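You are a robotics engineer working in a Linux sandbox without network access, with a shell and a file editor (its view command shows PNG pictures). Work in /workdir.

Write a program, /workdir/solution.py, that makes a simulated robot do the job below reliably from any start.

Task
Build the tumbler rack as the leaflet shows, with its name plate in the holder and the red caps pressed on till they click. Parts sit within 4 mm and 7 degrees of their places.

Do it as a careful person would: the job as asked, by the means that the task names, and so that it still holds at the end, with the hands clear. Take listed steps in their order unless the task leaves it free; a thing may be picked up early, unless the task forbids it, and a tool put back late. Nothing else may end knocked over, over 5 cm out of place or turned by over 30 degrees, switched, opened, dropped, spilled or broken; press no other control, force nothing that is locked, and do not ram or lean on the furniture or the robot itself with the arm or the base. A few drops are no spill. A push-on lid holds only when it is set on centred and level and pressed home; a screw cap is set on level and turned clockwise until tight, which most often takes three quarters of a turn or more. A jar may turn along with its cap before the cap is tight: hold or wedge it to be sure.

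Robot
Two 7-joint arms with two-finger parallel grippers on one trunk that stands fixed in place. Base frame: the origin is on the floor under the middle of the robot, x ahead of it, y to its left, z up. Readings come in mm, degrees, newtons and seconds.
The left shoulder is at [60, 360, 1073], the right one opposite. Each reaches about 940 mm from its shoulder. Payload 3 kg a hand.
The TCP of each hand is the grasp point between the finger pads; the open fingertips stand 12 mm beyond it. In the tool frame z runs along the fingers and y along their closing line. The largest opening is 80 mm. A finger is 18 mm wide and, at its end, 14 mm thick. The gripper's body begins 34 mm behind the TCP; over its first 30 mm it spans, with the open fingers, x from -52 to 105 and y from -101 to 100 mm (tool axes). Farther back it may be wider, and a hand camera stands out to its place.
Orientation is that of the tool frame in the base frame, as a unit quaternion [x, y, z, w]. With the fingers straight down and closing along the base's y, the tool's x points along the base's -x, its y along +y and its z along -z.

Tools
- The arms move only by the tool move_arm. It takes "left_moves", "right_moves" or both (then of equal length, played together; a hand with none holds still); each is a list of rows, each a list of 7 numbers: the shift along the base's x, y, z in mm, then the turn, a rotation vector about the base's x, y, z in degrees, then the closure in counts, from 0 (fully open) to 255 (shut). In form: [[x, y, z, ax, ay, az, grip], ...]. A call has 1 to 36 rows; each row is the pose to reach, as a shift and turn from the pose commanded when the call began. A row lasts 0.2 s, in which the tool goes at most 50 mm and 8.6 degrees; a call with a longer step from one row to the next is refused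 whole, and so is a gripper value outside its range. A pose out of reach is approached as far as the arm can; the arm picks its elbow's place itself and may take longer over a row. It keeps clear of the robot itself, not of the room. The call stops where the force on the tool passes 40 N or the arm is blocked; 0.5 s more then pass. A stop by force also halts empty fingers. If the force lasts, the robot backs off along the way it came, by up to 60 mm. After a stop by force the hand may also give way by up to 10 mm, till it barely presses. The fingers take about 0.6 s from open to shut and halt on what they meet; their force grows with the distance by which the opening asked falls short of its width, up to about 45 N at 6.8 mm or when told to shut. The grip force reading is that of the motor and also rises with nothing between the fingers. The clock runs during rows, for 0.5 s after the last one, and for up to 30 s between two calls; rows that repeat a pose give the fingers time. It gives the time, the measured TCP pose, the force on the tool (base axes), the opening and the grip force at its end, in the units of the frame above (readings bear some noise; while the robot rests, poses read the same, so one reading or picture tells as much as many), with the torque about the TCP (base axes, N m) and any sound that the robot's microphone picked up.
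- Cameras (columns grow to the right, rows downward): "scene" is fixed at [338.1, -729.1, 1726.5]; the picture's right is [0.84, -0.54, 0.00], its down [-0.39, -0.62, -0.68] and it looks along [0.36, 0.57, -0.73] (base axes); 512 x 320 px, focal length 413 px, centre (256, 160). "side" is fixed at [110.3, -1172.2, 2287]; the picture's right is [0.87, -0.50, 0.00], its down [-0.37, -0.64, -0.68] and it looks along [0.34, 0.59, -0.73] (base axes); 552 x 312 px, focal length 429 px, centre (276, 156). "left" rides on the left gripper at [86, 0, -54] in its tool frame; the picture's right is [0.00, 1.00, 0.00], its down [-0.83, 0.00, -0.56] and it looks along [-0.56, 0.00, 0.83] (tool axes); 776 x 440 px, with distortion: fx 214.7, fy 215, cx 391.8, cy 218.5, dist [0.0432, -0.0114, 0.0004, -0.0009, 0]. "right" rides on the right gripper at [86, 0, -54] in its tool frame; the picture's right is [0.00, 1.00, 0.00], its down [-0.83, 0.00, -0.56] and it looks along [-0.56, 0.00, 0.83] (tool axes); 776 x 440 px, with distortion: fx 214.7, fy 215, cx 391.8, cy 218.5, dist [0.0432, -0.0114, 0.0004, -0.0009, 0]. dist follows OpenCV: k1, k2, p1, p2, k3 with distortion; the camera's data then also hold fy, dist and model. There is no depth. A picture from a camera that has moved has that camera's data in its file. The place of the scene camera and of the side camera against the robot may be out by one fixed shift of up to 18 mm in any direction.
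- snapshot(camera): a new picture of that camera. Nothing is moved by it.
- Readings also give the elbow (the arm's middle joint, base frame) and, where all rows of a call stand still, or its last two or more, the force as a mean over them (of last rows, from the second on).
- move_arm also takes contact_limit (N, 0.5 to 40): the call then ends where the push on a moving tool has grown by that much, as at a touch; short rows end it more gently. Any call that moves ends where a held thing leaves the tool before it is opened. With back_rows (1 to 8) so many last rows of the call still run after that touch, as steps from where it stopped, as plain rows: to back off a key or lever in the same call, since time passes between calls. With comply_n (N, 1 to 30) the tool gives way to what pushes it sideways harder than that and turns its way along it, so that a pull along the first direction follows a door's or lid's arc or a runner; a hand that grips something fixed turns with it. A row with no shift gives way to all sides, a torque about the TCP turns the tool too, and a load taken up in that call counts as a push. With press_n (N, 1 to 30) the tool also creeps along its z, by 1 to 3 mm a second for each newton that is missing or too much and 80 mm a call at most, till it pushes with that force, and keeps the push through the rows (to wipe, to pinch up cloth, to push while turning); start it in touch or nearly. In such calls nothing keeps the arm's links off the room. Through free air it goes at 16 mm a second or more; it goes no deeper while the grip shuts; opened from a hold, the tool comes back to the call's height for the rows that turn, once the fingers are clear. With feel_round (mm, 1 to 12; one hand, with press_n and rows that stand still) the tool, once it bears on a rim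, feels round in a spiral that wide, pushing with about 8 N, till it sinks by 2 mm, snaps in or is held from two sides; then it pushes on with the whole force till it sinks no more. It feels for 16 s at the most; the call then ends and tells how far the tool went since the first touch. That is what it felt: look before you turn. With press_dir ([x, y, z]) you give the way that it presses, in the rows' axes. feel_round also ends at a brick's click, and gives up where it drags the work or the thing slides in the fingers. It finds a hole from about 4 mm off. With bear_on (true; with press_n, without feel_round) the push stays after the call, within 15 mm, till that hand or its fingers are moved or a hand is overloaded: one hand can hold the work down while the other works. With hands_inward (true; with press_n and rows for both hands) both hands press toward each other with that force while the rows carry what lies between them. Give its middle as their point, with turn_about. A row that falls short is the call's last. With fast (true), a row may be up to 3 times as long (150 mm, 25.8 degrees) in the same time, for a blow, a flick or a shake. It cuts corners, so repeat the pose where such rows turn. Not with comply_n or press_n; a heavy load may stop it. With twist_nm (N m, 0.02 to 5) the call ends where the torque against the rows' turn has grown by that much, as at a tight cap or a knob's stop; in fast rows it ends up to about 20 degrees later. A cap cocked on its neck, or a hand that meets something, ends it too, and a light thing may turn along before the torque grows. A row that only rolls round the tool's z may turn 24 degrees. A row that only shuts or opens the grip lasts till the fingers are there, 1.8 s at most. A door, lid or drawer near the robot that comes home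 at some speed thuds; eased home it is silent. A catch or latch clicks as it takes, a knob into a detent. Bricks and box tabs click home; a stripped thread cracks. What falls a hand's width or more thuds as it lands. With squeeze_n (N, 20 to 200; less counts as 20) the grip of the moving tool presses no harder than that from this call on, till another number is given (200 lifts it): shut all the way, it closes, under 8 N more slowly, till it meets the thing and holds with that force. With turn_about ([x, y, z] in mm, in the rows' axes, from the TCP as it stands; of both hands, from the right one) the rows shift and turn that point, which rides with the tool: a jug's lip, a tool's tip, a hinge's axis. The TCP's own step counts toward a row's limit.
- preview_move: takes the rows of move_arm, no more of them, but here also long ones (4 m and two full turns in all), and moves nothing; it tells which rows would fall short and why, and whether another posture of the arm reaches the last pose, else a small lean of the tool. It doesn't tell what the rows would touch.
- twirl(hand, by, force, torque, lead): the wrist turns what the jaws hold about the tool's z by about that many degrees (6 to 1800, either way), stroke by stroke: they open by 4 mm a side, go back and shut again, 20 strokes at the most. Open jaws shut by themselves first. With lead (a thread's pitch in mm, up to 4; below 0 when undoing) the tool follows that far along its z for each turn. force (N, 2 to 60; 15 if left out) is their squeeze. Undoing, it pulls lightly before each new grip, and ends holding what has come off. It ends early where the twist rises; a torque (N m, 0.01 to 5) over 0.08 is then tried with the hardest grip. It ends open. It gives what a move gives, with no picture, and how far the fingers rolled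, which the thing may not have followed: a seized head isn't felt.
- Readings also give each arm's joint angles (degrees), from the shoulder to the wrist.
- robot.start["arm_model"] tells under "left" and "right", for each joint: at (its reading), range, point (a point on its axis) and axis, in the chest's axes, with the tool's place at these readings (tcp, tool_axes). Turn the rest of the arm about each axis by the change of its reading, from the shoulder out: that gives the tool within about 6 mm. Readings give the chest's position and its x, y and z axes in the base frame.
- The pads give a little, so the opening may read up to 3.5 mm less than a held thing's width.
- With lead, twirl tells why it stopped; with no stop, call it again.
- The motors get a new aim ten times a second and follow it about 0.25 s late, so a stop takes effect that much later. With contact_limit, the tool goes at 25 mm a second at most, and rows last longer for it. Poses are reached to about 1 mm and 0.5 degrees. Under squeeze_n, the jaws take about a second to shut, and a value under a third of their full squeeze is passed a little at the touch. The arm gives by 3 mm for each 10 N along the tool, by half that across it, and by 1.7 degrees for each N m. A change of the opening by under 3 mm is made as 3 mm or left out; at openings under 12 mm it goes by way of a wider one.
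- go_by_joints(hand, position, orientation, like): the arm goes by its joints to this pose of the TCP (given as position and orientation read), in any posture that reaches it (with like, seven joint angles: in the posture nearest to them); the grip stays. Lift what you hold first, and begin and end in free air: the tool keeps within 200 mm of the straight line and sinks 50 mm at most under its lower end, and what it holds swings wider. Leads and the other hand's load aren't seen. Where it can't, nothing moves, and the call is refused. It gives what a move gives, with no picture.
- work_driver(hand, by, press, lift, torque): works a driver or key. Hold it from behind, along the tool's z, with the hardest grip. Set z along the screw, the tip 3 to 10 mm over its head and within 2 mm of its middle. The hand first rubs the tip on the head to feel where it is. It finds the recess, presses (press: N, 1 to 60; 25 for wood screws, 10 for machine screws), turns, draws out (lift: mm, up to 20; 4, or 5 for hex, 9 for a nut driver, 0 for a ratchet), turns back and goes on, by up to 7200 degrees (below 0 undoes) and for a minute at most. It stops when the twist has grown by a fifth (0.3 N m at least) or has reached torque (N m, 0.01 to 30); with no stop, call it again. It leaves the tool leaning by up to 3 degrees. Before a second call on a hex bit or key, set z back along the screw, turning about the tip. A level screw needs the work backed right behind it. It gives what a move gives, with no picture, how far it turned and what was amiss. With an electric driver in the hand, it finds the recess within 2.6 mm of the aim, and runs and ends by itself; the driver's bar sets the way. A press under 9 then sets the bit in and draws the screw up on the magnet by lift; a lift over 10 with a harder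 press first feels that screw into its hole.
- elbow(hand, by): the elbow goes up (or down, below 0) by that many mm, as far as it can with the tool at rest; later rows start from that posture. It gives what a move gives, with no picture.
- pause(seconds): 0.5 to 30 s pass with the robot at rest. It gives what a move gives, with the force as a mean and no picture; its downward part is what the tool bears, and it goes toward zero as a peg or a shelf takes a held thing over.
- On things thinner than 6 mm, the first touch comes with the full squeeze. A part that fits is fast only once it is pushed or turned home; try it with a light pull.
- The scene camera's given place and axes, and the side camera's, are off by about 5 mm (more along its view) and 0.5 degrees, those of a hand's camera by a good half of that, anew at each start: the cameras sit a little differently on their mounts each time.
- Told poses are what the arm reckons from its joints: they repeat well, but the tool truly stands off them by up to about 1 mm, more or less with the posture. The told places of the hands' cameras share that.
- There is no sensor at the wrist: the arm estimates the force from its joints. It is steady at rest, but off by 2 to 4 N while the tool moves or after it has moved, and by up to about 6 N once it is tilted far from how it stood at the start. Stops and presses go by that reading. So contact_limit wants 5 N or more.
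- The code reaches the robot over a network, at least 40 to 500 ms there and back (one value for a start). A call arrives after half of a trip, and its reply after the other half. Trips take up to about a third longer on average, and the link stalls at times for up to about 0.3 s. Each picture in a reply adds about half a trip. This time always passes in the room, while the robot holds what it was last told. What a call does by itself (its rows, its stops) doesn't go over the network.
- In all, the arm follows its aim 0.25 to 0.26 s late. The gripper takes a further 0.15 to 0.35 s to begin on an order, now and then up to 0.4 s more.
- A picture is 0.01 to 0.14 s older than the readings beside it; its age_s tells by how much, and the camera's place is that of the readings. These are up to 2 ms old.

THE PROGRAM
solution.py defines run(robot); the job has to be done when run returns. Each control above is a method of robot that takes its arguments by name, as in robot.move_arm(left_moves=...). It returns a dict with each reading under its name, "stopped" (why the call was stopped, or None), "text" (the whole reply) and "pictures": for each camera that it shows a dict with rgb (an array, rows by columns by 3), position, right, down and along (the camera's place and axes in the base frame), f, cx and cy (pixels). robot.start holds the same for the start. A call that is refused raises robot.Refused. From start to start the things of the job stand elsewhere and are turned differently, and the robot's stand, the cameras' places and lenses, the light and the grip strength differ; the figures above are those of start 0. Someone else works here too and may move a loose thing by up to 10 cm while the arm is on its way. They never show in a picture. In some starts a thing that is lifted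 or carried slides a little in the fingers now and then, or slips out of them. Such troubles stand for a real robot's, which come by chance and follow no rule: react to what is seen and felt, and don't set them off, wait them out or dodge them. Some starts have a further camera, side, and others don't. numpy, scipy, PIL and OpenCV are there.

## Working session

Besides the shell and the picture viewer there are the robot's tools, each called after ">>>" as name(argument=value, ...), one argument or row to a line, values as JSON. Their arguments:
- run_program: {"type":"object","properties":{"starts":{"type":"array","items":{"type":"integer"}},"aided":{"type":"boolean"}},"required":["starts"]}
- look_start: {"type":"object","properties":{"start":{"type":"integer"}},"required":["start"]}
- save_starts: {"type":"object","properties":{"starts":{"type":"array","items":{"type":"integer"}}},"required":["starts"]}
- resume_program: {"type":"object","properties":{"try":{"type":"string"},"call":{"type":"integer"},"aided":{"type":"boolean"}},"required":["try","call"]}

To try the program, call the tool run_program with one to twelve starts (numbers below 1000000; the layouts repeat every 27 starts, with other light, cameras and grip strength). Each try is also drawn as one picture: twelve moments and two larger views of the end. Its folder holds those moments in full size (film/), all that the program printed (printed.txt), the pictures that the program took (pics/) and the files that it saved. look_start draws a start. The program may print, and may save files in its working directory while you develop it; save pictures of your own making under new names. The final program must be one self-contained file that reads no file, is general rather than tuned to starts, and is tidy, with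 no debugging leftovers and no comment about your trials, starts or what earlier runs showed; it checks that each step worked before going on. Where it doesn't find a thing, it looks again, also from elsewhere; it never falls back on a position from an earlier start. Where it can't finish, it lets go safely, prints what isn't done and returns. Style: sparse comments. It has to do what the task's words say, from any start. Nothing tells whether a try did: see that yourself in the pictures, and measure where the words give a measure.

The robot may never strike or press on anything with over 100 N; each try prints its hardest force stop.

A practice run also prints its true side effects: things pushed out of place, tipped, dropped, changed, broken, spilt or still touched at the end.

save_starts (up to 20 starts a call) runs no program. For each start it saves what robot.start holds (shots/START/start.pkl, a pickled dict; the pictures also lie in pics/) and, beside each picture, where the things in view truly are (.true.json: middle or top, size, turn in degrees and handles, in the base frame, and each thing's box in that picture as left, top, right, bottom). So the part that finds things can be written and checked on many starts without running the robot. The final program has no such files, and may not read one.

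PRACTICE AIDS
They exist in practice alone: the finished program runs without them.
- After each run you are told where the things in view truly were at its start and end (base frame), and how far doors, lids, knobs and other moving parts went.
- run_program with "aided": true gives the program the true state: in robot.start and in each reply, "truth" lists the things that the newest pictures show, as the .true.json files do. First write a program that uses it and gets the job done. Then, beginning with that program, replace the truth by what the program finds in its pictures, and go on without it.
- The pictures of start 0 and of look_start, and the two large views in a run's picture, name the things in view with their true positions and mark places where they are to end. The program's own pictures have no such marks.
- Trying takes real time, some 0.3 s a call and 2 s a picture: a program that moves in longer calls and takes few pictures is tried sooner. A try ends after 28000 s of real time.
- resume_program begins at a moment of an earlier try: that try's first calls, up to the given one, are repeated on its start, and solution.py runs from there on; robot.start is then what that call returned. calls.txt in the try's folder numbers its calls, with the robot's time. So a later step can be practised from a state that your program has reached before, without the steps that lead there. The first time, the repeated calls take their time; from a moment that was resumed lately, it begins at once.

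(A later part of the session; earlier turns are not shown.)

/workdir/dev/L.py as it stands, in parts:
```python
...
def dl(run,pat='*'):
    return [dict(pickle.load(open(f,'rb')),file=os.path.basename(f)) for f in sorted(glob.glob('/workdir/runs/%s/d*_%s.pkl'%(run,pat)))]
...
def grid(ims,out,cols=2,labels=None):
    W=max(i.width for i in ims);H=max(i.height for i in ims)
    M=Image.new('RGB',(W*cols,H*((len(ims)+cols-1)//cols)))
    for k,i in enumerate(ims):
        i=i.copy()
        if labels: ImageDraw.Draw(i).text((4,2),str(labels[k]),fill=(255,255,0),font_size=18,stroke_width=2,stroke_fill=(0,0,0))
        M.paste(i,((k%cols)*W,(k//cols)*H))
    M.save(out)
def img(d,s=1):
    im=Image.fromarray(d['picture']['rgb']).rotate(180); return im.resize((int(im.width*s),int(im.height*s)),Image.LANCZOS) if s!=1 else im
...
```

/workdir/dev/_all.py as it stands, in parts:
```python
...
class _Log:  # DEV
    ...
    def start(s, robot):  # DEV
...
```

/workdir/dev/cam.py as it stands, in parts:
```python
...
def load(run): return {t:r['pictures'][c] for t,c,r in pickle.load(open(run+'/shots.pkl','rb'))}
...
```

```bash
cd /workdir && cat src/70_plan.py src/80_build.py
```

```text
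# ---------------------------------------------------------------- planning

Grasp = collections.namedtuple("Grasp", "pose width opening cost")
Plan = collections.namedtuple("Plan", "cost hand part grasp seat target")
LIFTS = (0, 12, 30, 55)


@functools.cache
def grasps(shape):
    """Ways to hold a shape: tool poses in its frame. A negative pitch has the camera on top."""
    if shape is POST:
        holds = ((82, 0, 22, 0), (82, 0, 12, 1), (91, 0, 9, 3), (80, 5, 16, 2))  # height, set back, play, cost
        skews = ((0, 28, 0), (45, 39.6, 3), (25, 37.2, 6), (65, 37.2, 6))  # heading, width, cost
        return [Grasp(tool_at((0, 0, z), side + skew, pitch) @ shift(z=-back), width, width + play,
                      cost + extra + abs(pitch) / 30 + (pitch < 0))
                for side in range(0, 360, 90) for pitch in range(-70, 71, 10)
                for z, back, play, cost in holds for skew, width, extra in skews]
    if shape is CAP:
        return [Grasp(tool_at((0, 0, 15 * np.cos(np.radians(abs(pitch) - 36.9)) + rise), heading, pitch), 34, opening,
                      abs(pitch) / 15 + (pitch < 0) + rise / 2 + (opening < 50))
                for heading in range(0, 360, 15) for pitch in (0, 10, 20, 28, -20, -30, -35, -40, -45, -52)
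                for rise, opening in ((1.8, 52), (1.8, 42), (3.5, 44))]
    if shape is PLATE:
        return [Grasp(tool_at((0, 0, 42), heading, pitch), width, width + 16, abs(pitch) / 12 + width / 30)
                for heading, width in ((0, 5), (90, 60), (180, 5), (270, 60)) for pitch in range(-40, 41, 10)]
    return [Grasp(tool_at((x, 0, shape.high[2] - 7), heading, pitch), 2 * shape.high[1], 16, abs(pitch) / 12 + abs(x) / 25)
            for x in (0, -20, 20, -60, 60) for heading in (0, 180) for pitch in range(-40, 41, 10)]


def ways_round(shape):
    return [turn(Z * yaw) for yaw in range(0, 360, shape.period or 15)]


def strain(hand, tool):
    """What a tool pose costs the arm; infinite where it is out of reach."""
    reach = spare_reach(hand, tool)
    if reach < 5 or tool[2, 2] > -0.15 or reach > 400:
        return np.inf
    roll = spare_roll(hand, tool)
    return 25 / (reach + 3) + 25 / roll if roll > 8 else np.inf


def swept(tool, gap, lifts=LIFTS):
    return join(placed(shift(z=lift) @ tool, hand_boxes(gap)) for lift in lifts)


class Planner:
    """Chooses a hand, a part and a grasp that serve both where the part lies and where it goes."""

    def __init__(self, scene):
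        self.scene = scene

    def crowding(self, boxes, without):
        scene = self.scene
        if clearance(boxes, join([scene.ground, scene.rack_boxes(without)]), 2) < 0.3:
            return np.inf
        room = clearance(boxes, join([scene.fixtures] + [p.boxes for p in scene.loose if p is not without]), 12)
        return (12 - room) ** 2 / 30 if room > 0.5 else np.inf

    def direct(self, part, goals, without=None):
        """Plans that take the part straight to one of the (seat, pose) goals, cheapest first."""
        without = without or part
        queue, order = [], itertools.count()
        for hand, grasp in itertools.product(HANDS, grasps(part.shape)):
            queue.append((grasp.cost + strain(hand, part.pose @ grasp.pose), next(order), hand, grasp, None, False))
        heapq.heapify(queue)
        while queue:
            cost, _, hand, grasp, goal, checked = heapq.heappop(queue)
            if cost == np.inf:
                return
            if checked:
                yield Plan(cost, hand, part, grasp, *goal)
            elif goal:
                cost += self.crowding(swept(goal[1] @ grasp.pose, grasp.width + 14), without)
                heapq.heappush(queue, (cost, next(order), hand, grasp, goal, True))
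            else:
                cost += self.crowding(swept(part.pose @ grasp.pose, grasp.opening), without)
                for (seat, pose), way_round in itertools.product(goals if cost < np.inf else [], ways_round(part.shape)):
                    target = pose @ way_round
                    extra = strain(hand, target @ grasp.pose) + abs(wrap(yaw_of(target) - yaw_of(part.pose))) / 200
                    heapq.heappush(queue, (cost + extra, next(order), hand, grasp, (seat, target), False))

    def spots(self, part):
        """Free places to set a part down, so that it can be taken anew."""
        scene, shape = self.scene, part.shape
        if shape is PLATE:
            return [scene.mats["right"] @ PLATE_SLOT]
        others = scene.screens(part)
        if shape in PANELS:
            slots = [scene.mats["left"] @ slot for slot in PANEL_SLOTS]
            return [slot for slot in slots if clearance(placed(slot, shape.boxes), others) > 15]
        spots = [upright(scene.corner[0, 3] + 45, scene.floor[1, 3] + y * side, TABLE, yaw)
                 for y in (190, 240, 290) for side in (1, -1) for yaw in ((0, 30, 60) if shape is POST else (0,))]
        return [spot for spot in spots if clearance(placed(spot, shape.boxes), others) > 25]

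    def staged(self, part, goals):
        """Plans that set the part down where some hand can take it on to a goal."""
        for spot in self.spots(part):
            first = next(self.direct(part, [(None, spot)]), None)
            second = first and next(self.direct(Part(part.shape, spot), goals, part), None)
            if second:
                yield first._replace(cost=first.cost + second.cost + 3)

    def plans(self, shape):
        scene = self.scene
        parts = [part for part in scene.loose if part.shape is shape]
        home = SHOULDER["left" if shape in PANELS else "right"]
        seats = sorted((s for s in scene.seats if s.shape is shape and not s.filled),
                       key=lambda seat: -norm(apply(scene.floor, seat.middle) - home))
        for seat in seats:
            goals = [(seat, scene.floor @ seat.pose)]
            plans = [plan for part in parts for plan in itertools.islice(self.direct(part, goals), 4)]
            if min((plan.cost for plan in plans), default=np.inf) > 7:
                plans += [plan for part in parts for plan in self.staged(part, goals)]
            yield from sorted(plans, key=lambda plan: plan.cost)


# ---------------------------------------------------------------- the job

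PARK = {hand: tool_at((540, 430 * side, 1010)) for hand, side in SIDE.items()}
STEPS = (PLATE, POST, WALL, LOWER, UPPER, CAP)
HOVER = 12.0


def raised(pose, by):
    return shift(z=by) @ pose


class Builder:
    def __init__(self, robot):
        self.arms = Arms(robot)
        self.scene = Scene(self.arms)
        self.planner = Planner(self.scene)
        self.held = dict.fromkeys(HANDS)  # the part in each hand, posed in the tool's frame

    # Getting about

    def body(self, hand):
        held = self.held[hand]
        gap = max(self.arms.gap(hand), self.arms.opening[hand])
        return join([hand_boxes(round(gap)), box(-9, 9, -gap / 2, gap / 2, -34, 12), held.boxes if held else NO_BOXES])

    def route(self, hand, goal):
        """The lowest clear way to a pose, and the room that hand and arm take along it."""
        start, body = self.arms.aim[hand], self.body(hand)
        obstacles = join([self.scene.ground, self.scene.screens()])
        near = norm(step_between(start, goal)) < 15
        for height in np.arange(min(start[2, 3], goal[2, 3]), 1100, 15):
            up, over = (raised(pose, max(0, height - pose[2, 3])) for pose in (start, goal))
            crossing = [up] + way(hand, [up, over], 15, 6)
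            if near or clearance(join(placed(pose, body) for pose in crossing), obstacles, 25) > 20:
                break
        poses = way(hand, [start, up, over, goal])
        return [up, over, goal], join([placed(p, body) for p in poses] + [arm_boxes(hand, p) for p in poses])

    def park(self, hand):
        if norm(step_between(self.arms.aim[hand], PARK[hand])) > 15:
            self.check(hand, self.arms.pass_through(hand, self.route(hand, PARK[hand])[0]))

    def travel(self, hand, goal):
        poses, room = self.route(hand, goal)
        if clearance(room, self.arms.boxes(OTHER[hand])) < 25:
            self.park(OTHER[hand])
        self.check(hand, self.arms.pass_through(hand, poses))

    def check(self, hand, stopped=None):
        held = self.held[hand]
        if held and self.arms.gap(hand) < 2:
            self.held[hand] = None
            raise Setback(f"a {held.shape.name} slipped out")
        if stopped:
            raise Setback(f"the {hand} arm was stopped")

    def watch(self, hand, point):
        """A picture by this hand of the point, from the side of what the other hand holds."""
        arms = self.arms
        other = OTHER[hand]
        closing = arms.tool(other)[:3, 1]
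        busy = join([arms.boxes(other), placed(arms.tool(other), self.body(other))])
        things = self.scene.screens()
        choices = []
        for heading, distance, height in itertools.product(range(-135, 136, 15), (190, 230, 280), (50, 90, 140)):
            ahead = turn(Z * heading)[:3, 0]
            tool = tool_at(point - distance * ahead + height * Z, heading, 30)
            cost = (strain(hand, tool) - 5 * abs(ahead @ closing) + (distance + height) / 50
                    + norm(step_between(arms.aim[hand], tool)) / 300)
            choices.append((cost, tool))
        for cost, tool in sorted(choices, key=lambda choice: choice[0]):
            room = join([placed(tool, hand_boxes(OPEN)), arm_boxes(hand, tool)])
            if cost < np.inf and min(clearance(room, busy), clearance(room, things)) > 35:
                poses, room = self.route(hand, tool)
                if clearance(room, busy) > 25 and arms.can_follow(hand, poses):
                    arms.opening[hand] = OPEN
                    self.check(hand, arms.pass_through(hand, poses))
                    return [self.scene.look(hand)]
        return []

    # Looking round

    def look_from(self, poses):
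        for hand in poses:
            self.arms.opening[hand] = OPEN
        if len(poses) == 2:
            self.check("right", self.arms.move_both({hand: [pose, pose] for hand, pose in poses.items()}))
        else:
            self.travel(*next(iter(poses.items())))
        return [self.scene.look(hand) for hand in poses]

    def survey(self, attempt):
        scene, views = self.scene, []
        for x, y, heading in ((620, 180, 20), (750, 240, 95)):
            views += self.look_from({hand: tool_at((x - 30 * attempt, y * side, 985 + 15 * attempt), -heading * side)
                                     for hand, side in SIDE.items()})
        views += self.look_from({"right": tool_at((770, -480, 995), 25), "left": tool_at((740, 390, 985), 0)})
        scene.map_table(views)
        by_hand = {hand: [view for view in views if view.hand == hand] for hand in HANDS}
        scene.find_in_stands(by_hand)
        by_hand["right"] += self.look_from({"right": tool_at(apply(scene.mats["right"], (35, 0, 245)), -10)})
        for shape in (POST, CAP):
            scene.find_scattered(shape, by_hand["right"])

    def seek(self, shape):
        """Looks over the table from place after place until the parts of this shape are found."""
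        scene, views = self.scene, []
        for hand in ("left", "right") if shape in PANELS else HANDS:
            mat = scene.mats[hand]
            for x, y, heading in ((10, -130, 25), (10, 130, -25), (-150, 0, 0)):
                views += self.look_from({hand: tool_at(apply(mat, (x, y, 250)), heading)})
                for kind in (POST, CAP) if len(views) > 1 else ():
                    scene.find_scattered(kind, views)
                if len(views) > 1 and not scene.missing(shape):
                    return

    def draw_floor_near(self):
        """Slides the floor under the fingertips to where both arms reach all of it."""
        scene, arms = self.scene, self.arms
        for _ in range(4):
            goal = scene.work_place()
            off = step_between(scene.floor, goal)
            LOG('floor off', off)  # DEV
            if -10 < off[0] < 6 and abs(off[1]) < 12 and abs(off[5]) < 6:
                return
            hand = "left" if scene.floor[1, 3] > -30 else "right"
            spot = inv(goal) @ tool_at(goal[:3, 3] + [-2 * GRID, 0, FLOOR_TOP + 12])
            arms.opening[hand] = 4 * GRID - 10
            self.travel(hand, raised(scene.floor @ spot, 110))
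            scene.register(scene.look(hand), scene.floor[:3, 3])
            self.travel(hand, raised(scene.floor @ spot, 8))
            arms.move(hand, raised(scene.floor @ spot, -2), contact_limit=6)
            arms.move(hand, raised(goal @ spot, -2), stride=7, press_n=10)
            arms.move_exactly(hand, raised(arms.tool(hand), 110))
            scene.floor = goal
            scene.register(scene.look(hand), scene.floor[:3, 3])

    # Handling the parts

    def choose(self, shape):
        for plan in itertools.islice(self.planner.plans(shape), 12):
            pick, place = plan.part.pose @ plan.grasp.pose, plan.target @ plan.grasp.pose
            LOG('PLAN', shape.name, plan.hand, plan.cost, 'from', plan.part.pose, 'to', plan.target, 'staged' * (not plan.seat), 'grasp', plan.grasp.pose[:3, 3], plan.grasp[1:], lean_and_heading(plan.hand, pick), lean_and_heading(plan.hand, place), spare_reach(plan.hand, pick), spare_reach(plan.hand, place))  # DEV
            self.park(OTHER[plan.hand])
            if self.arms.can_follow(plan.hand, [pick, raised(pick, 100), raised(place, 100), place]):
                return plan
        raise Setback(f"no {shape.name} can be taken")

    def take(self, plan):
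        scene, arms = self.scene, self.arms
        hand, part, grasp = plan.hand, plan.part, plan.grasp
        arms.opening[hand] = grasp.opening
        self.travel(hand, raised(part.pose @ grasp.pose, LIFTS[-1]))
        scene.confirm(scene.look(hand), part)
        tool = part.pose @ grasp.pose
        above = min(corners(part.boxes)[:, 2].max() - tool[2, 3] + 20, LIFTS[-1] - 5)
        self.check(hand, arms.move(hand, raised(tool, above), stride=15))
        self.check(hand, arms.move_exactly(hand, raised(tool, above - 3), tool, contact_limit=8))
        arms.grip(hand, 0)
        if not grasp.width * 0.65 - 1 < arms.gap(hand) < grasp.width + 4:
            raise Setback(f"the fingers missed a {part.shape.name}")
        scene.loose.remove(part)
        self.held[hand] = Part(part.shape, clamped(part.shape, inv(arms.tool(hand)) @ part.pose, arms.gap(hand)))
        self.check(hand, arms.nudge(hand, Z * 28, stride=10))

    def sight(self, hand, point, watched):
        """Measures the held part against the rack, and returns the rack's pose as this hand has it."""
        scene, held, tool = self.scene, self.held[hand], self.arms.tool(hand)
        views = self.watch(OTHER[hand], apply(tool, held.middle)) if watched else []
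        views.append(scene.look(hand))
        floors = [scene.register(view, point, grown(placed(tool, held.boxes), 3)) for view in views]
        for view, floor in zip(views, floors):
            view.camera = floors[-1] @ inv(floor) @ view.camera
        fit = fit_held(held.shape, held.pose, tool, self.arms.gap(hand), views, scene.screens())
        LOG('  held', fit.score, np.array(fit.scores) * 100, fit.count, step_between(held.pose, inv(tool) @ fit.pose), fit.doubt)  # DEV
        if fit.score > 0.45:
            held.pose = inv(tool) @ fit.pose
        return floors[-1]

    def lower(self, hand, target, depth):
        """Lowers the held part towards the target; returns how far above it the part came to rest."""
        arms, held = self.arms, self.held[hand]
        goal = target @ inv(held.pose)
        self.check(hand, arms.move_exactly(hand, raised(goal, depth + 9), raised(goal, depth + 5)))
        arms.move_exactly(hand, raised(goal, depth + 2), raised(goal, -3), contact_limit=10)
        self.check(hand)
        LOG('  lowered', step_between(target, arms.tool(hand) @ held.pose))  # DEV
        return (arms.tool(hand) @ held.pose)[2, 3] - target[2, 3]

    def press(self, hand, force):
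        arms = self.arms
        arms.play({hand: [arms.aim[hand]] * 6}, press_n=force, press_dir=[0, 0, -1])

    def release(self, hand, rise=70):
        arms = self.arms
        arms.grip(hand, arms.gap(hand) + 13)
        self.held[hand] = None
        arms.move_exactly(hand, raised(arms.tool(hand), rise), stride=20)

    def insert(self, plan):
        scene, arms = self.scene, self.arms
        hand, seat = plan.hand, plan.seat
        held, place = self.held[hand], inv(scene.floor) @ plan.target
        for attempt in range(5):
            self.travel(hand, raised(scene.floor @ place, seat.depth + HOVER) @ inv(held.pose))
            target = self.sight(hand, (scene.floor @ place)[:3, 3] + Z * seat.depth, attempt or seat.shape.period == 180) @ place
            if seat.shape is CAP:
                target = target @ turn(Z * (yaw_of(arms.tool(hand) @ held.pose) - yaw_of(target)))
            arms.heard = ""
            short = self.lower(hand, target, seat.depth)
            if seat.shape is CAP:
                self.press(hand, 26)
                LOG('  pressed', step_between(target, arms.tool(hand) @ held.pose), 'click' in arms.heard)  # DEV
                short = (arms.tool(hand) @ held.pose)[2, 3] - target[2, 3]
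            if short < 3:
                break
            self.check(hand, arms.move_exactly(hand, raised(arms.tool(hand), seat.depth + HOVER - short), stride=15))
        self.release(hand)
        view = scene.look(hand)
        floor = scene.register(view, (scene.floor @ place)[:3, 3], placed(scene.floor, seat.boxes))
        view.camera = scene.floor @ inv(floor) @ view.camera
        part, off = scene.inspect([view], seat)
        seat.filled = off < 4
        if not seat.filled:
            scene.loose += [part] if part else []
            raise Setback(f"a {seat.shape.name} is not in its place")

    def set_down(self, plan):
        hand, held = plan.hand, self.held[plan.hand]
        self.travel(hand, raised(plan.target, 20 + HOVER) @ inv(held.pose))
        tool = self.arms.tool(hand)
        fit = fit_held(held.shape, held.pose, tool, self.arms.gap(hand), [self.scene.look(hand)], self.scene.screens())
        LOG('  held', fit.score, fit.count, step_between(held.pose, inv(tool) @ fit.pose), fit.doubt)  # DEV
        held.pose = inv(tool) @ fit.pose
        self.lower(hand, plan.target, 20)
        self.release(hand)
        self.scene.loose.append(Part(held.shape, plan.target))

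    def recover(self):
        for hand in HANDS:
            if self.held[hand]:
                self.arms.nudge(hand, -Z * 200, contact_limit=8)
            if self.arms.tool(hand)[2, 3] < 900 or self.held[hand]:
                self.release(hand)

    def build(self):
        scene = self.scene
        if os.path.exists('/workdir/resume.pkl') and self.arms.reading['time_s'] > 1:  # DEV
            LOG.restore(scene, pickle.load(open('/workdir/resume.pkl', 'rb')))  # DEV
        if scene.floor is None:
            self.survey(0)
            LOG.mark(scene)  # DEV
        if not any(seat.filled for seat in scene.seats):
            self.draw_floor_near()
        for shape in STEPS:
            setbacks = 0
            if shape is CAP:
                scene.loose = []
            while setbacks < 3 and any(seat.shape is shape and not seat.filled for seat in scene.seats):
                LOG.mark(scene)  # DEV
                try:
                    if scene.missing(shape):
                        self.seek(shape)
                    plan = self.choose(shape)
                    self.take(plan)
                    self.insert(plan) if plan.seat else self.set_down(plan)
                except Setback as setback:
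                    print(f"Setback: {setback}.")
                    LOG('SETBACK', setback)  # DEV
                    setbacks += 1
                    self.recover()
            if setbacks == 3:
                return


def run(robot):
    robot = LOG.start(robot)  # DEV
    builder = Builder(robot)
    builder.build()
    for hand in HANDS:
        builder.park(hand)
    undone = [seat.shape.name for seat in builder.scene.seats if not seat.filled]
    print("Not done: " + ", ".join(undone) if undone else "The rack is built.")
```

```bash
cd /workdir && cat dev/L.py dev/dropdata.py dev/t20.py dev/t22.py dev/reg.sh dev/t12.py; cat cfg.json; ls dev runs
```

```text
import glob,pickle,os,time,sys,json
from PIL import Image, ImageDraw
_src=''.join(open(f).read() for f in sorted(glob.glob('/workdir/src/[0-9]*.py')))
open('/workdir/dev/_all.py','w').write(_src)
from _all import *
np.set_printoptions(suppress=True,precision=2,linewidth=200)
from cam import load,stack
def told(p):
    T=np.eye(4); T[:3,:3]=Rotation.from_matrix(np.c_[p['right'],p['down'],p['along']]).as_matrix(); T[:3,3]=p['position']; return T
def toolp(p):
    T=np.eye(4); T[:3,:3]=Rotation.from_quat(p['quat']).as_matrix(); T[:3,3]=p['tcp']; return T
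def draw(view,items,s=2,crop=None,screens=NO_BOXES,flip=True):
    im=Image.fromarray(view.picture['rgb']); im=im.resize((int(im.width*s),int(im.height*s)),Image.BICUBIC); d=ImageDraw.Draw(im)
    for sh,pose in items:
        i=visible_edges(view,sh,pose,screens)
        if not len(i): continue
        t=Trace(view,sh,pose,i,2); m,st=t.misses(pose)
        for (u,v),mm in zip((t.pixels+.5)*s,m): d.rectangle([u-1,v-1,u,v],fill=(0,255,255) if abs(mm)<.8 else (255,0,255))
    if crop is not None: im=im.crop([int(c*s) for c in crop])
    return im.rotate(180) if flip and view.rgb.shape[1]==776 else im
def pic(view):
    p=dict(view.picture); p['position']=view.eye; p['right'],p['down'],p['along']=view.camera[:3,:3].T; return p
def rel(a,b): return step_between(np.eye(4),inv(a)@b)

def dl(run,pat='*'):
    return [dict(pickle.load(open(f,'rb')),file=os.path.basename(f)) for f in sorted(glob.glob('/workdir/runs/%s/d*_%s.pkl'%(run,pat)))]
def truth(s):
    out={}
    for f in glob.glob('/workdir/shots/%d/pics/*.true.json'%s):
        for t in json.load(open(f))['things']: out[(t['name'],tuple(t['centre']) if 'centre' in t else tuple(t.get('top',())))]=t
    return list(out.values())
def grid(ims,out,cols=2,labels=None):
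    W=max(i.width for i in ims);H=max(i.height for i in ims)
    M=Image.new('RGB',(W*cols,H*((len(ims)+cols-1)//cols)))
    for k,i in enumerate(ims):
        i=i.copy()
        if labels: ImageDraw.Draw(i).text((4,2),str(labels[k]),fill=(255,255,0),font_size=18,stroke_width=2,stroke_fill=(0,0,0))
        M.paste(i,((k%cols)*W,(k//cols)*H))
    M.save(out)
def img(d,s=1):
    im=Image.fromarray(d['picture']['rgb']).rotate(180); return im.resize((int(im.width*s),int(im.height*s)),Image.LANCZOS) if s!=1 else im
SURV=[0,4,9,11,13,16,17,18,19,21,23,24]
def mkview(d,mount=None):
    return View(d['picture'],d['tool']@mount if mount is not None else told(d['picture']),join([placed(d['tool'],grown(hand_boxes(d['gap'])[:8],3)),d['other']]))
SHAPES={s.name:s for s in (POST,WALL,LOWER,UPPER,PLATE,CAP)}
def rundir(run): return glob.glob('/workdir/runs/%s*'%run)[0]
def vlist(run): return sorted(int(os.path.basename(f)[1:-4]) for f in glob.glob(rundir(run)+'/v*.pkl'))
def vw(run,n):
    d=pickle.load(open(rundir(run)+'/v%03d.pkl'%n,'rb'))
    pics=sorted((f for f in glob.glob(rundir(run)+'/pics/*.png')),key=lambda f:int(os.path.basename(f).split('_')[0]))
    vs=vlist(run); f=pics[len(pics)-len(vs)+vs.index(n)]; assert d['hand'] in f
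    v=View(dict(d['picture'],rgb=np.array(Image.open(f).convert('RGB'))),d['camera'],d['screens']); v.hand,v.tool,v.gap,v.state,v.n=d['hand'],d['tool'],d['gap'],d['state'],n
    return v
def mkscene(state,arms=None):
    sc=Scene(arms); LOG.restore(sc,state); return sc
def mark(run,n): return mkscene(pickle.load(open(rundir(run)+'/m%03d.pkl'%n,'rb')))

LOOKOUTS = [(620, 180, -20), (750, 240, -95), (610, 20, 0), (740, 90, 55), (620, 380, -30), (770, 400, -10)]
def run(robot):
    import json
    cfg = json.load(open('/workdir/cfg.json'))
    robot = LOG.start(robot)
    b = Builder(robot); sc, a = b.scene, b.arms
    LOG.restore(sc, pickle.load(open('/workdir/resume.pkl', 'rb')))
    names = {s.name: s for s in STEPS}
    for group in cfg['groups']:
        for name, frac in group:
            try:
                plan = b.choose(names[name]); b.take(plan); h = plan.hand
                goal = raised(plan.target, (plan.seat.depth if plan.seat else 20) + HOVER) @ inv(b.held[h].pose)
                up, over, _ = b.route(h, goal)[0]
                w = way(h, [up, over], 10, 3)
                a.pass_through(h, [up, w[int(frac * (len(w) - 1))]])
                LOG('DROP', name, a.tool(h) @ b.held[h].pose)
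                b.release(h)
                if plan.seat and name == 'corner post': plan.seat.shape = PLATE
            except Setback as e:
                print(e); b.recover()
        for h in HANDS: b.park(h)
        for x, y, hd in LOOKOUTS:
            if y > 150:
                b.look_from({h: tool_at((x, y * s, 985), hd * s) for h, s in SIDE.items()})
        for h, s in SIDE.items():
            for x, y, hd in LOOKOUTS:
                if y < 150: b.look_from({h: tool_at((x, y * s, 985), hd * s)})
            b.park(h)
from L import *
r=sys.argv[1]
ns=[int(a) for a in sys.argv[2:]] or vlist(r)[-12:]
print(ns)
grid([draw(vw(r,n),[],0.66 if len(ns)>4 else 1) for n in ns],'/workdir/v/a.png',3 if len(ns)>4 else 2,ns)
from L import *
LOG.file=sys.stdout
V={n:vw('014',n) for n in (82,83,85,86,88,89,92,94,99,101)}
sc=mkscene(V[82].state)
sc.fixtures = join(map(placed, (sc.mats["left"], sc.mats["right"], sc.corner), (COMBS, NESTS, FURNITURE)))
m=mark('011_start15',32); sc.loose=[p for p in sc.loose if p.shape not in (LOWER,UPPER)]+[p for p in m.loose if p.shape in (LOWER,UPPER)]
for sh,ns in ((WALL,(82,85,88,94)),(PLATE,(83,86,99,92)),(POST,(83,86,99,92)),(CAP,(83,86,101,92))):
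    t=time.time(); sc.find_scattered(sh,[V[n] for n in ns],np.array([700,-200 if sh is not WALL else 300]),300); print(sh.name,time.time()-t)
cd /workdir/dev; python3 -c "import L"; export OMP_NUM_THREADS=1 OPENBLAS_NUM_THREADS=1
(python3 t10.py 0 4 9 11 13 16 > /tmp/a.txt & sleep 1;  python3 t10.py 17 18 19 21 23 24  > /tmp/b.txt; wait); cat /tmp/a.txt /tmp/b.txt | grep -e RES -e " not" -e Error
from L import *
SH={q.name:q for q in (POST,CAP,PLATE)+PANELS}
def mk(s):
    sc=Scene(None)
    if s in SURV:
        d=pickle.load(open('scene%d.pkl'%s,'rb')); sc.__dict__.update(d); sc.loose=[Part(SH[n],p) for n,p in d['loose']]; return sc
    T=truth(s); f=[t for t in T if t['name']=='rack floor'][0]; sc.floor=upright(*f['centre'][:2],740,f['yaw']+90)@shift(7)
    sc.loose=[Part(SH[x['name']],upright(*x['centre'][:2],x['foot_top_z'][0]+(6 if x['tilt']>5 else 0),x['yaw'])) for x in T if x is not f]
    pl=[p for p in sc.loose if p.shape is PLATE][0]; sc.mats['right']=pl.pose@turn(Z*180)@inv(PLATE_SLOT)
    P=[p for p in sc.loose if p.shape in PANELS]; m=np.mean([p.middle for p in P],0); sc.mats['left']=upright(m[0],m[1],740,yaw_of(P[0].pose))
    sh=50*round((pl.middle[1]+285)/50); sc.corner=shift(540,-500+sh,740)
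    sc.ground = join([placed(sc.corner, box(0, 800, 0, 1250, -60, 0))]+ [placed(mat, MAT.boxes) for mat in sc.mats.values()])
    sc.fixtures = join([placed(sc.mats["right"], NESTS), placed(sc.corner, FURNITURE)])
    return sc
def why(sc,q):
    R=[]
    for g in grasps(q.shape):
        for h in HANDS:
            T=q.pose@g.pose; r=spare_reach(h,T)
            if r<-25 or spare_roll(h,T)<8: continue
            B=placed(T,hand_boxes(g.opening)); O=join([sc.ground,sc.screens(q)]); c=clearance(B,O)
            R.append((min(c,(r-5)/3),c,r,g,B,O,T))
    for _,c,r,g,B,O,T in sorted(R,key=lambda x:-x[0])[:2]:
        print('     why clear %.1f reach %.0f pitch %.0f open %d'%(c,r,np.degrees(np.arcsin(-g.pose[2,0])),g.opening),T[:3,2],[(i,j) for i in range(len(B)) for j in range(len(O)) if clearance(B[i:i+1],O[j:j+1])<.5])
if __name__=='__main__':
  for s in [int(a) for a in sys.argv[1:]]:
    sc=mk(s); sc.floor=sc.work_place(); t=time.time(); out=[]
    for sh in (PLATE,POST,*PANELS,CAP):
        out.append('|')
        while any(p.shape is sh for p in sc.loose):
            p=next(Planner(sc).plans(sh),None)
            if p is None: why(sc,[q for q in sc.loose if q.shape is sh][0]); out.append('FAIL%s'%[q.middle.round() for q in sc.loose if q.shape is sh]); break
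            g=p.grasp.pose; pitch=np.degrees(np.arcsin(-g[2,0]))
            out.append('%s%.0f%s:%.0f%s'%(p.hand[0],pitch,'@%.0f'%abs(g[0,3]) if sh in PANELS and abs(g[0,3])>1 else '',p.cost,'' if p.seat else 'S'))
            if p.seat: p.seat.filled=True; sc.loose.remove(p.part)
            else: p.part.pose=p.target
    print(s,sc.floor[:2,3].round(),round(yaw_of(sc.floor)),'%.0fs'%(time.time()-t),*out,flush=True)
{"groups":[[["name plate",0.32],["corner post",0.5],["corner post",0.6],["post cap",0.5],["post cap",0.3],["rack wall",0.15],["lower divider",0.6],["upper divider",0.2]]]}
dev:
L.py
_all.py
calib.pkl
calib2.pkl
cam.py
dropdata.py
kin.py
mont.py
mounts.pkl
o1.txt
o2.txt
probe.py
reg.sh
scene0.pkl
scene11.pkl
scene13.pkl
scene16.pkl
scene17.pkl
scene18.pkl
scene19.pkl
scene21.pkl
scene23.pkl
scene24.pkl
scene4.pkl
scene9.pkl
t1.py
t10.py
t11.py
t12.py
t13.py
t2.py
t20.py
t21.py
t22.py
t23.py
t3.py
t4.py
t5.py
t6.py
t7.py
t8.py
t9.py
x0.py

runs:
003_start13
004_start3
005_start3
006_start26
006_start3
007_start0
007_start11
007_start13
007_start16
007_start17
007_start18
007_start19
007_start21
007_start23
007_start24
007_start4
007_start9
008_start26
009_start15
009_start17
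010_start15
011_start15
011_start17
012_start15
013_start15
014_start15
```

View /workdir/start0/pics/000_scene.png

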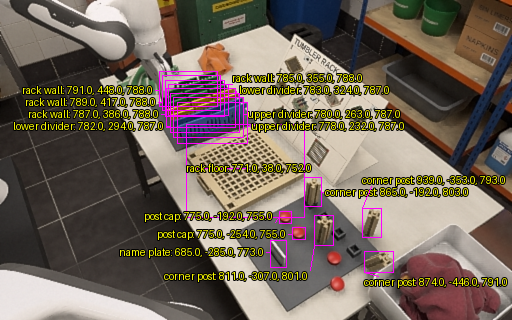

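```bash
cd /workdir/dev && python3 t20.py 014 82 83 85 86 92 94 && cat t10.py t23.py; ls ../runs/011_start17 | head -100 | tr '\n' ' '
```

```text
[82, 83, 85, 86, 92, 94]
from L import *
import _all
C=pickle.load(open('calib2.pkl','rb'))
for s in [int(a) for a in sys.argv[1:]]:
    D=dl('007_start%d'%s); V=[mkview(d,MOUNT) for d in D]; T=truth(s)
    for v,d in zip(V,D): v.hand,v.tool=d['hand'],d['tool']
    _all.calibrate=lambda x:(*C[s],0)
    print('START',s); t=time.time()
    sc=Scene(None); sc.map_table(V)
    W={h:[v for v in V if v.hand==h] for h in HANDS}
    sc.find_in_stands(W); sc.find_scattered(POST,W["right"],sc.mats["right"][:3,3],330); sc.find_scattered(CAP,W["right"],sc.mats["right"][:3,3],330)
    print('RES',s,'%.0fs'%(time.time()-t),[sc.missing(x) for x in (PLATE,POST,*PANELS,CAP)],np.array([min([norm(p.middle-x['centre']) for p in sc.loose if p.shape.name==x['name']],default=99) for x in T if x['name']!='rack floor']).round(0).astype(int),[(round(tilt_of(p.pose))) for p in sc.loose if tilt_of(p.pose)>2],[x['tilt'] for x in T if x['tilt']>1])
    pickle.dump(dict(floor=sc.floor,mats=sc.mats,corner=sc.corner,ground=sc.ground,fixtures=sc.fixtures,loose=[(p.shape.name,p.pose) for p in sc.loose]),open('scene%d.pkl'%s,'wb'))
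exec(open('t22.py').read().split('for sh,ns')[0])
ims=[]
for sh,ns in ((WALL,(82,85,94)),(PLATE,(83,99,92)),(POST,(83,86,99))):
    same = join(part.boxes for part in sc.parts()[1:] if part.shape.colour == sh.colour)
    for n in ns:
        e=evidence(V[n],sh.colour,sc.floor,same,sc.screens())
        ims.append(Image.fromarray(np.uint8((e+1.5)*100)).rotate(180).resize((512,290)))
grid(ims,'/workdir/v/a.png',3)
calls.txt film film.png log.txt m011.pkl m018.pkl m040.pkl m058.pkl m073.pkl m087.pkl m101.pkl m115.pkl m133.pkl m151.pkl m169.pkl m187.pkl m205.pkl m211.pkl m228.pkl m249.pkl m261.pkl pics printed.txt solution.py v002.pkl v003.pkl v005.pkl v006.pkl v008.pkl v009.pkl v011.pkl v013.pkl v018.pkl v022.pkl v030.pkl v031.pkl v036.pkl v044.pkl v052.pkl v053.pkl v058.pkl v062.pkl v068.pkl v073.pkl v076.pkl v082.pkl v087.pkl v090.pkl v096.pkl v101.pkl v104.pkl v110.pkl v115.pkl v119.pkl v127.pkl v128.pkl v133.pkl v137.pkl v145.pkl v146.pkl v151.pkl v155.pkl v163.pkl v164.pkl v169.pkl v173.pkl v181.pkl v182.pkl v187.pkl v191.pkl v199.pkl v200.pkl v205.pkl v209.pkl v214.pkl v222.pkl v223.pkl v228.pkl v230.pkl v232.pkl v234.pkl v236.pkl v238.pkl v240.pkl v244.pkl v251.pkl v253.pkl v255.pkl v257.pkl v259.pkl v261.pkl v263.pkl v265.pkl v267.pkl v269.pkl v271.pkl v273.pkl 
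```

View /workdir/v/a.png

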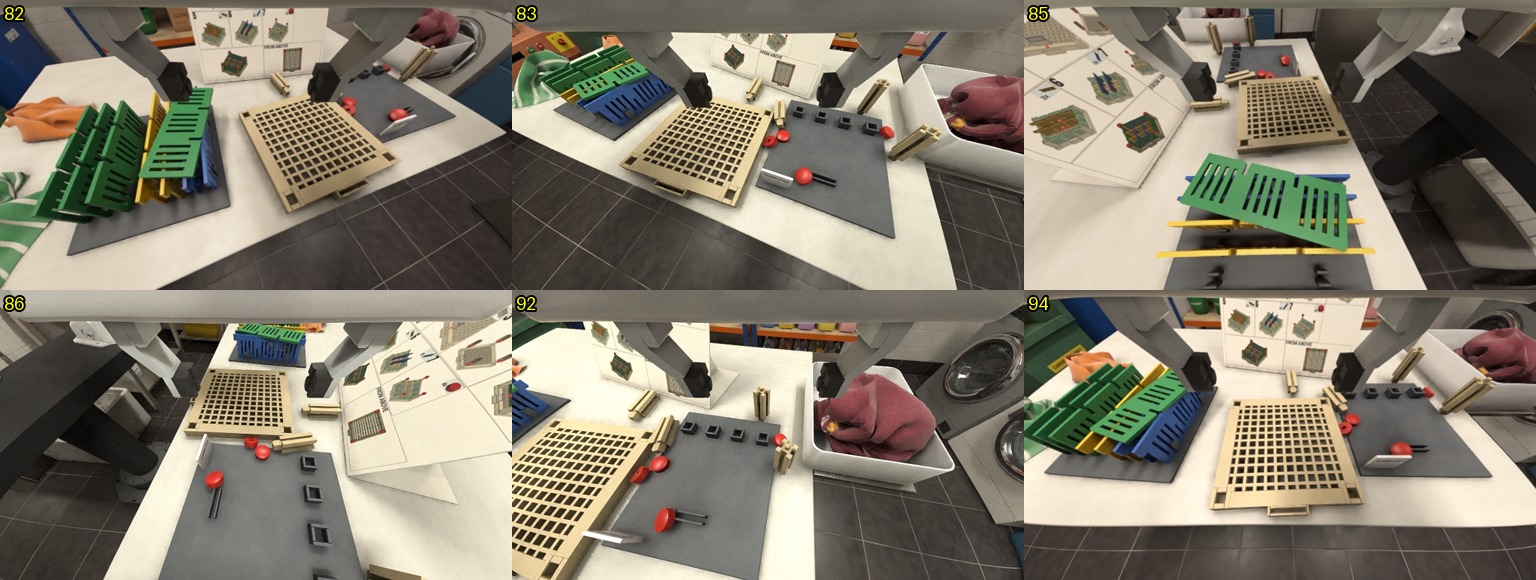

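```bash
cd /workdir/dev && export OMP_NUM_THREADS=1 OPENBLAS_NUM_THREADS=1; python3 -c "import L"; (python3 t10.py 9 > /tmp/a.txt & sleep 1; python3 t10.py 11 19 > /tmp/b.txt; wait); cat /tmp/a.txt /tmp/b.txt | grep -e START -e cap -e " not" -e RES; cat > t24.py <<'E'
from L import *
ims=[]
for s in (9,11,19):
    D=dl('007_start%d'%s)
    R=[d for d in D if d['hand']=='right']
    print([d['tool'][:3,3].round() for d in R], pickle.load(open('scene%d.pkl'%s,'rb'))['corner'][:3,3])
    ims+=[img(d,0.66) for d in R[-3:]]
grid(ims,'/workdir/v/a.png',3)
E
python3 t24.py
```

```text
START 9
  not lower divider [767.85 333.33 747.94] yaw -1.6 tilt 1.8 0.40 436 0.90
  not rack wall [765.64 416.76 749.26] yaw -3.2 tilt 2.6 0.45 444 0.81
  found post cap [ 767.7  -231.03  748.35] yaw -4.6 tilt 0.0 0.87 84 0.97
  found post cap [ 789.48 -171.01  748.11] yaw 14.1 tilt 0.0 0.91 71 0.97
  found post cap [ 809.15 -418.99  748.66] yaw 14.4 tilt 24.4 0.85 110 0.86
RES 9 22s [0, 0, 1, 1, 0, 1] [  1   1   1   1   1  30   1   1  31   1   1   0   1   0 140] [24] []
START 11
  found post cap [ 774.96 -315.35  747.75] yaw -17.3 tilt 0.0 0.69 111 0.91
  found post cap [ 774.98 -253.08  747.63] yaw -2.8 tilt 0.0 0.71 103 0.90
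  found post cap [ 816.54 -419.85  747.86] yaw 1.3 tilt 17.5 0.70 115 0.90
RES 11 26s [0, 0, 0, 0, 0, 1] [ 3  5  4  3  1  3  1  0  1  1  1  1  2 80  1] [3, 18] []
START 19
  found post cap [ 814.66 -319.17  748.61] yaw -1.7 tilt 0.0 0.92 112 0.98
  found post cap [ 788.09 -208.79  748.33] yaw -1.5 tilt 0.0 0.95 75 0.99
  found post cap [ 815.91 -260.25  748.66] yaw -2.1 tilt 0.0 0.91 104 0.96
RES 19 21s [0, 0, 0, 0, 0, 1] [  1   1   1   1   1   1   1   1   2   1   1   1   1 123   0] [] []
[array([ 620., -171.,  985.]), array([ 701., -529.,  985.]), array([ 809., -302.,  985.])] [ 542.   -499.29  740.  ]
[array([ 620., -170.,  985.]), array([ 700., -530.,  985.]), array([ 810., -300.,  985.])] [ 540.   -497.46  740.  ]
[array([ 620., -169.,  985.]), array([ 700., -530.,  984.]), array([ 810., -298.,  985.])] [ 542.   -447.82  740.  ]
```

View /workdir/v/a.png

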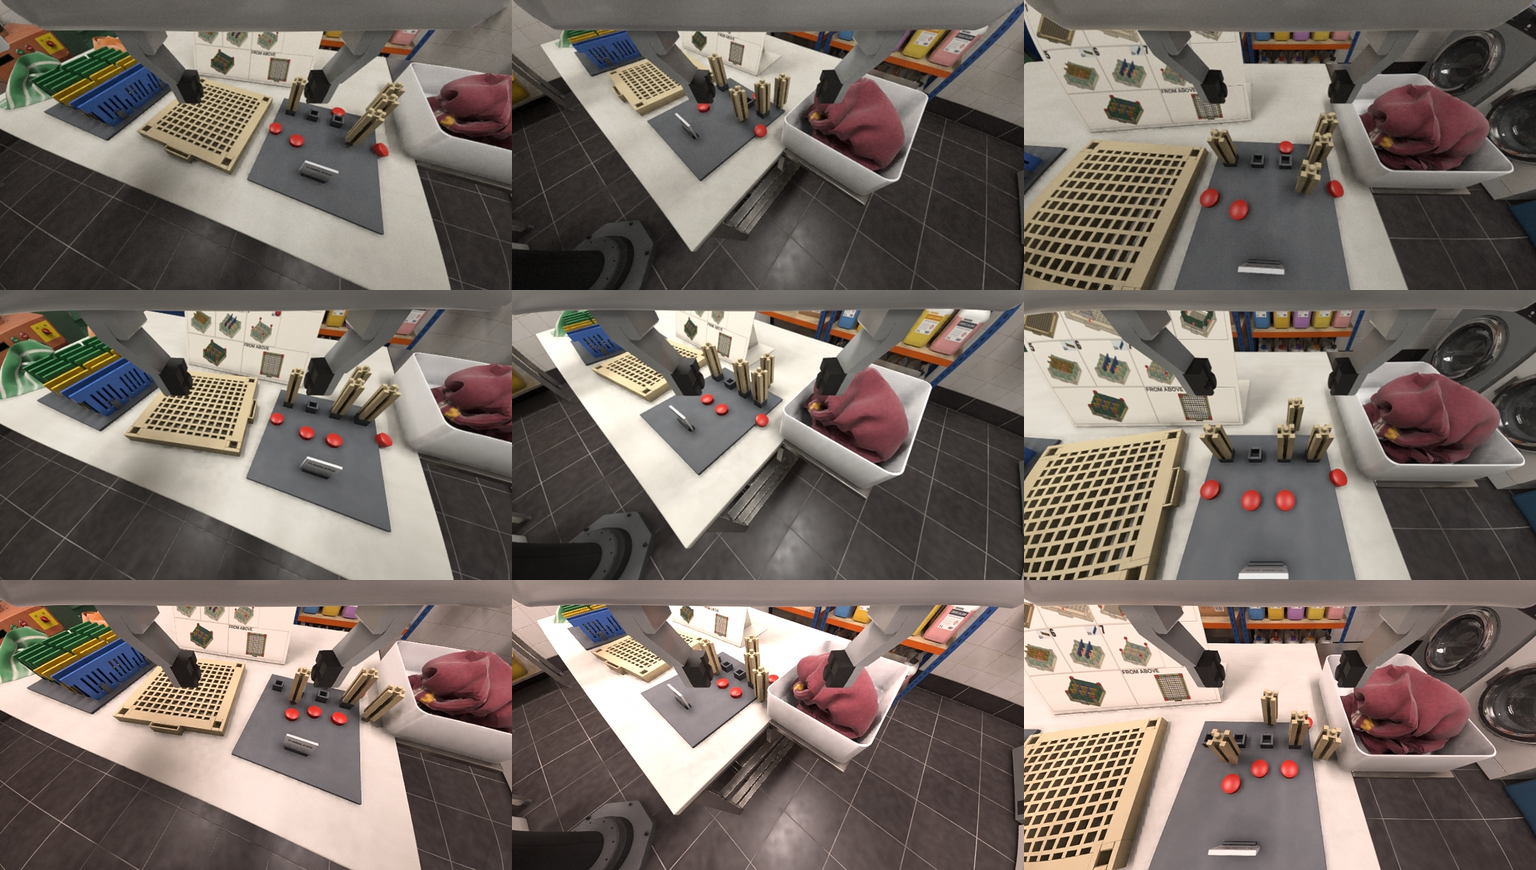

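```bash
cd /workdir/dev && cat kin.py | head -60; python3 -c "
import pickle,numpy as np
s=pickle.load(open('/workdir/shots/0/start.pkl','rb'))
m=s['arm_model']
for h in m:
    print(h, [(k,v) for k,v in m[h].items() if k!='joints'] if isinstance(m[h],dict) else m[h])
    for j in m[h]['joints']: print('  ',j)
"; grep -n "left the tool" ../runs/01[13]*/log.txt | cut -c1-420; grep -B8 "left the tool" ../runs/011_start17/log.txt | cut -c1-260
```

```text
import numpy as np, pickle
from scipy.spatial.transform import Rotation as Rot
def fk(m,q):
    P=np.array(m['point']);A=np.array(m['axis']);d=np.radians(np.array(q)-m['at'])
    R=np.eye(3);t=np.zeros(3);pts=[]
    for i in range(7):
        pts.append(R@P[i]+t)
        Ri=Rot.from_rotvec(A[i]/np.linalg.norm(A[i])*d[i]).as_matrix()
        t=R@(P[i]-Ri@P[i])+t;R=R@Ri
    return R@m['tcp']+t+[0,0,1073],R@np.array(m['tool_axes']).T,np.array(pts)+[0,0,1073]
if __name__=='__main__':
    st=pickle.load(open('shots/3/start.pkl','rb'))
    for h in ('left','right'):
        m=st['arm_model'][h]
        p,R,pts=fk(m,[0]*7); print(h,p.round(1),R.round(2),pts.round(1))
    m=st['arm_model']['left']
    for q in ([26.3, 74.3, -1.4, 32.8, -11.5, 51.1, 31.5],[17.4, 69.4, 1.4, 25.0, -10.0, 61.8, 20.5]):
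        p,R,pts=fk(m,q); print(p,np.linalg.norm(pts[4]-pts[0]))
left [('at', [5.72, 8.94, 4.84, 118.89, -0.95, 52.21, 11.08]), ('range', [[-164.0, 164.0], [-99.0, 99.0], [-164.0, 164.0], [6.0, 174.0], [-164.0, 164.0], [-33.0, 179.0], [-209.0, 119.0]]), ('point', [[60.0, 360.0, 0.0], [60.0, 360.0, 0.0], [108.9, 355.1, 312.2], [189.0, 340.1, 299.4], [536.6, 273.3, 129.2], [536.6, 273.3, 129.2], [623.0, 256.4, 22.2]]), ('axis', [[0.0, 0.0, -1.0], [0.0997, 0.995, 0.0], [-0.1547, 0.0155, -0.9878], [0.1823, 0.9832, -0.0131], [-0.7754, 0.152, 0.6129], [0.1924, 0.9813, 0.0], [0.0001, -0.0001, 1.0]]), ('slides', [False, False, False, False, False, False, False]), ('tcp', [622.9, 256.4, -77.8]), ('tool_axes', [[-1.0, 0.0002, 0.0001], [0.0002, 1.0, 0.0001], [-0.0001, 0.0001, -1.0]])]
../runs/011_start17/log.txt:377:      #249 t493 l 21 [716.   12.3 925.6] [-10.   0. -90.] err [ 39.9 152.   26.5   2.7   0.4  62.6] F [ 0.2  0.7 -1.2] gap 0.00 q [ 7 34 10 90 -7 49 -8]  heard: thud | stopped in row 9 (left hand): the held thing left the tool; the commanded pose is now the measured one
../runs/013_start15/log.txt:10:      #8 t392 l 3 [763.2 266.8 846.8] [-1.  0. -4.] err [-0.6  0.4 -0.5 -0.1 -0.1  0.2] F [-0.6 -0.8  1.3] gap 0.00 q [-1 44 10 88 -8 49  7]  stopped in row 3 (left hand): the held thing left the tool; the commanded pose is now the measured one
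      #241 t480 r 5 [ 540. -430. 1010.] [ 0. -0.  0.] err [-0.3 -0.5  0.8  0.2  0.   0.1] F [-2.1  1.5  0.3] gap 79.70 q [  92   28 -104  134   33   58  -33]  
      #243 t483 l 6 [777.3 232.2 873.9] [  0. -10.   1.] err [ 0.8 -0.2  0.2 -0.1  0.2  0.1] F [ 0.2 -2.  -1.6] gap 15.70 q [ 8 40  2 92 -6 38 15]  
      view #244 left
  confirm True upper divider 0.93 132 1.00 [-3.1 -0.1  0.5 -0.3 -0.2  0.1]
      #245 t486 l 2 [773.9 232.5 846.8] [  0. -10.   1.] err [ 0.1 -0.   0.3 -0.1 -0.1 -0. ] F [ 0.1 -1.6 -0.3] gap 15.70 q [ 8 42  2 93 -6 35 16]  
      #246 t488 l 2 [773.9 232.5 819.5] [  0. -10.   1.] err [ 0.5  0.1 -0.5 -0.1 -0.1 -0. ] F [ 1.2 -0.7  0.6] gap 15.70 q [ 8 46  2 92 -6 32 16] {'contact_limit': 8} 
      #247 t489 l 1 [774.1 232.5 819.3] [  0. -10.   1.] err [ 0.3  0.1 -0.2 -0.1 -0.  -0. ] F [ 1.5 -0.8  0.7] gap 4.80 q [ 8 46  2 92 -6 32 16]  
      #248 t491 l 3 [774.2 232.6 847.3] [  0. -10.   1.] err [-0.7  0.4 -0.8  0.1 -0.   0. ] F [ 0.7  0.2 -0.8] gap 4.80 q [ 8 42  2 93 -6 35 15]  
      #249 t493 l 21 [716.   12.3 925.6] [-10.   0. -90.] err [ 39.9 152.   26.5   2.7   0.4  62.6] F [ 0.2  0.7 -1.2] gap 0.00 q [ 7 34 10 90 -7 49 -8]  heard: thud | stopped in row 9 (left hand): the held thing left the tool; the commanded pose is now the meTraceback (most recent call last):
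  File "<string>", line 7, in <module>
    for j in m[h]['joints']: print('  ',j)
             ~~~~^^^^^^^^^^
KeyError: 'joints'
```

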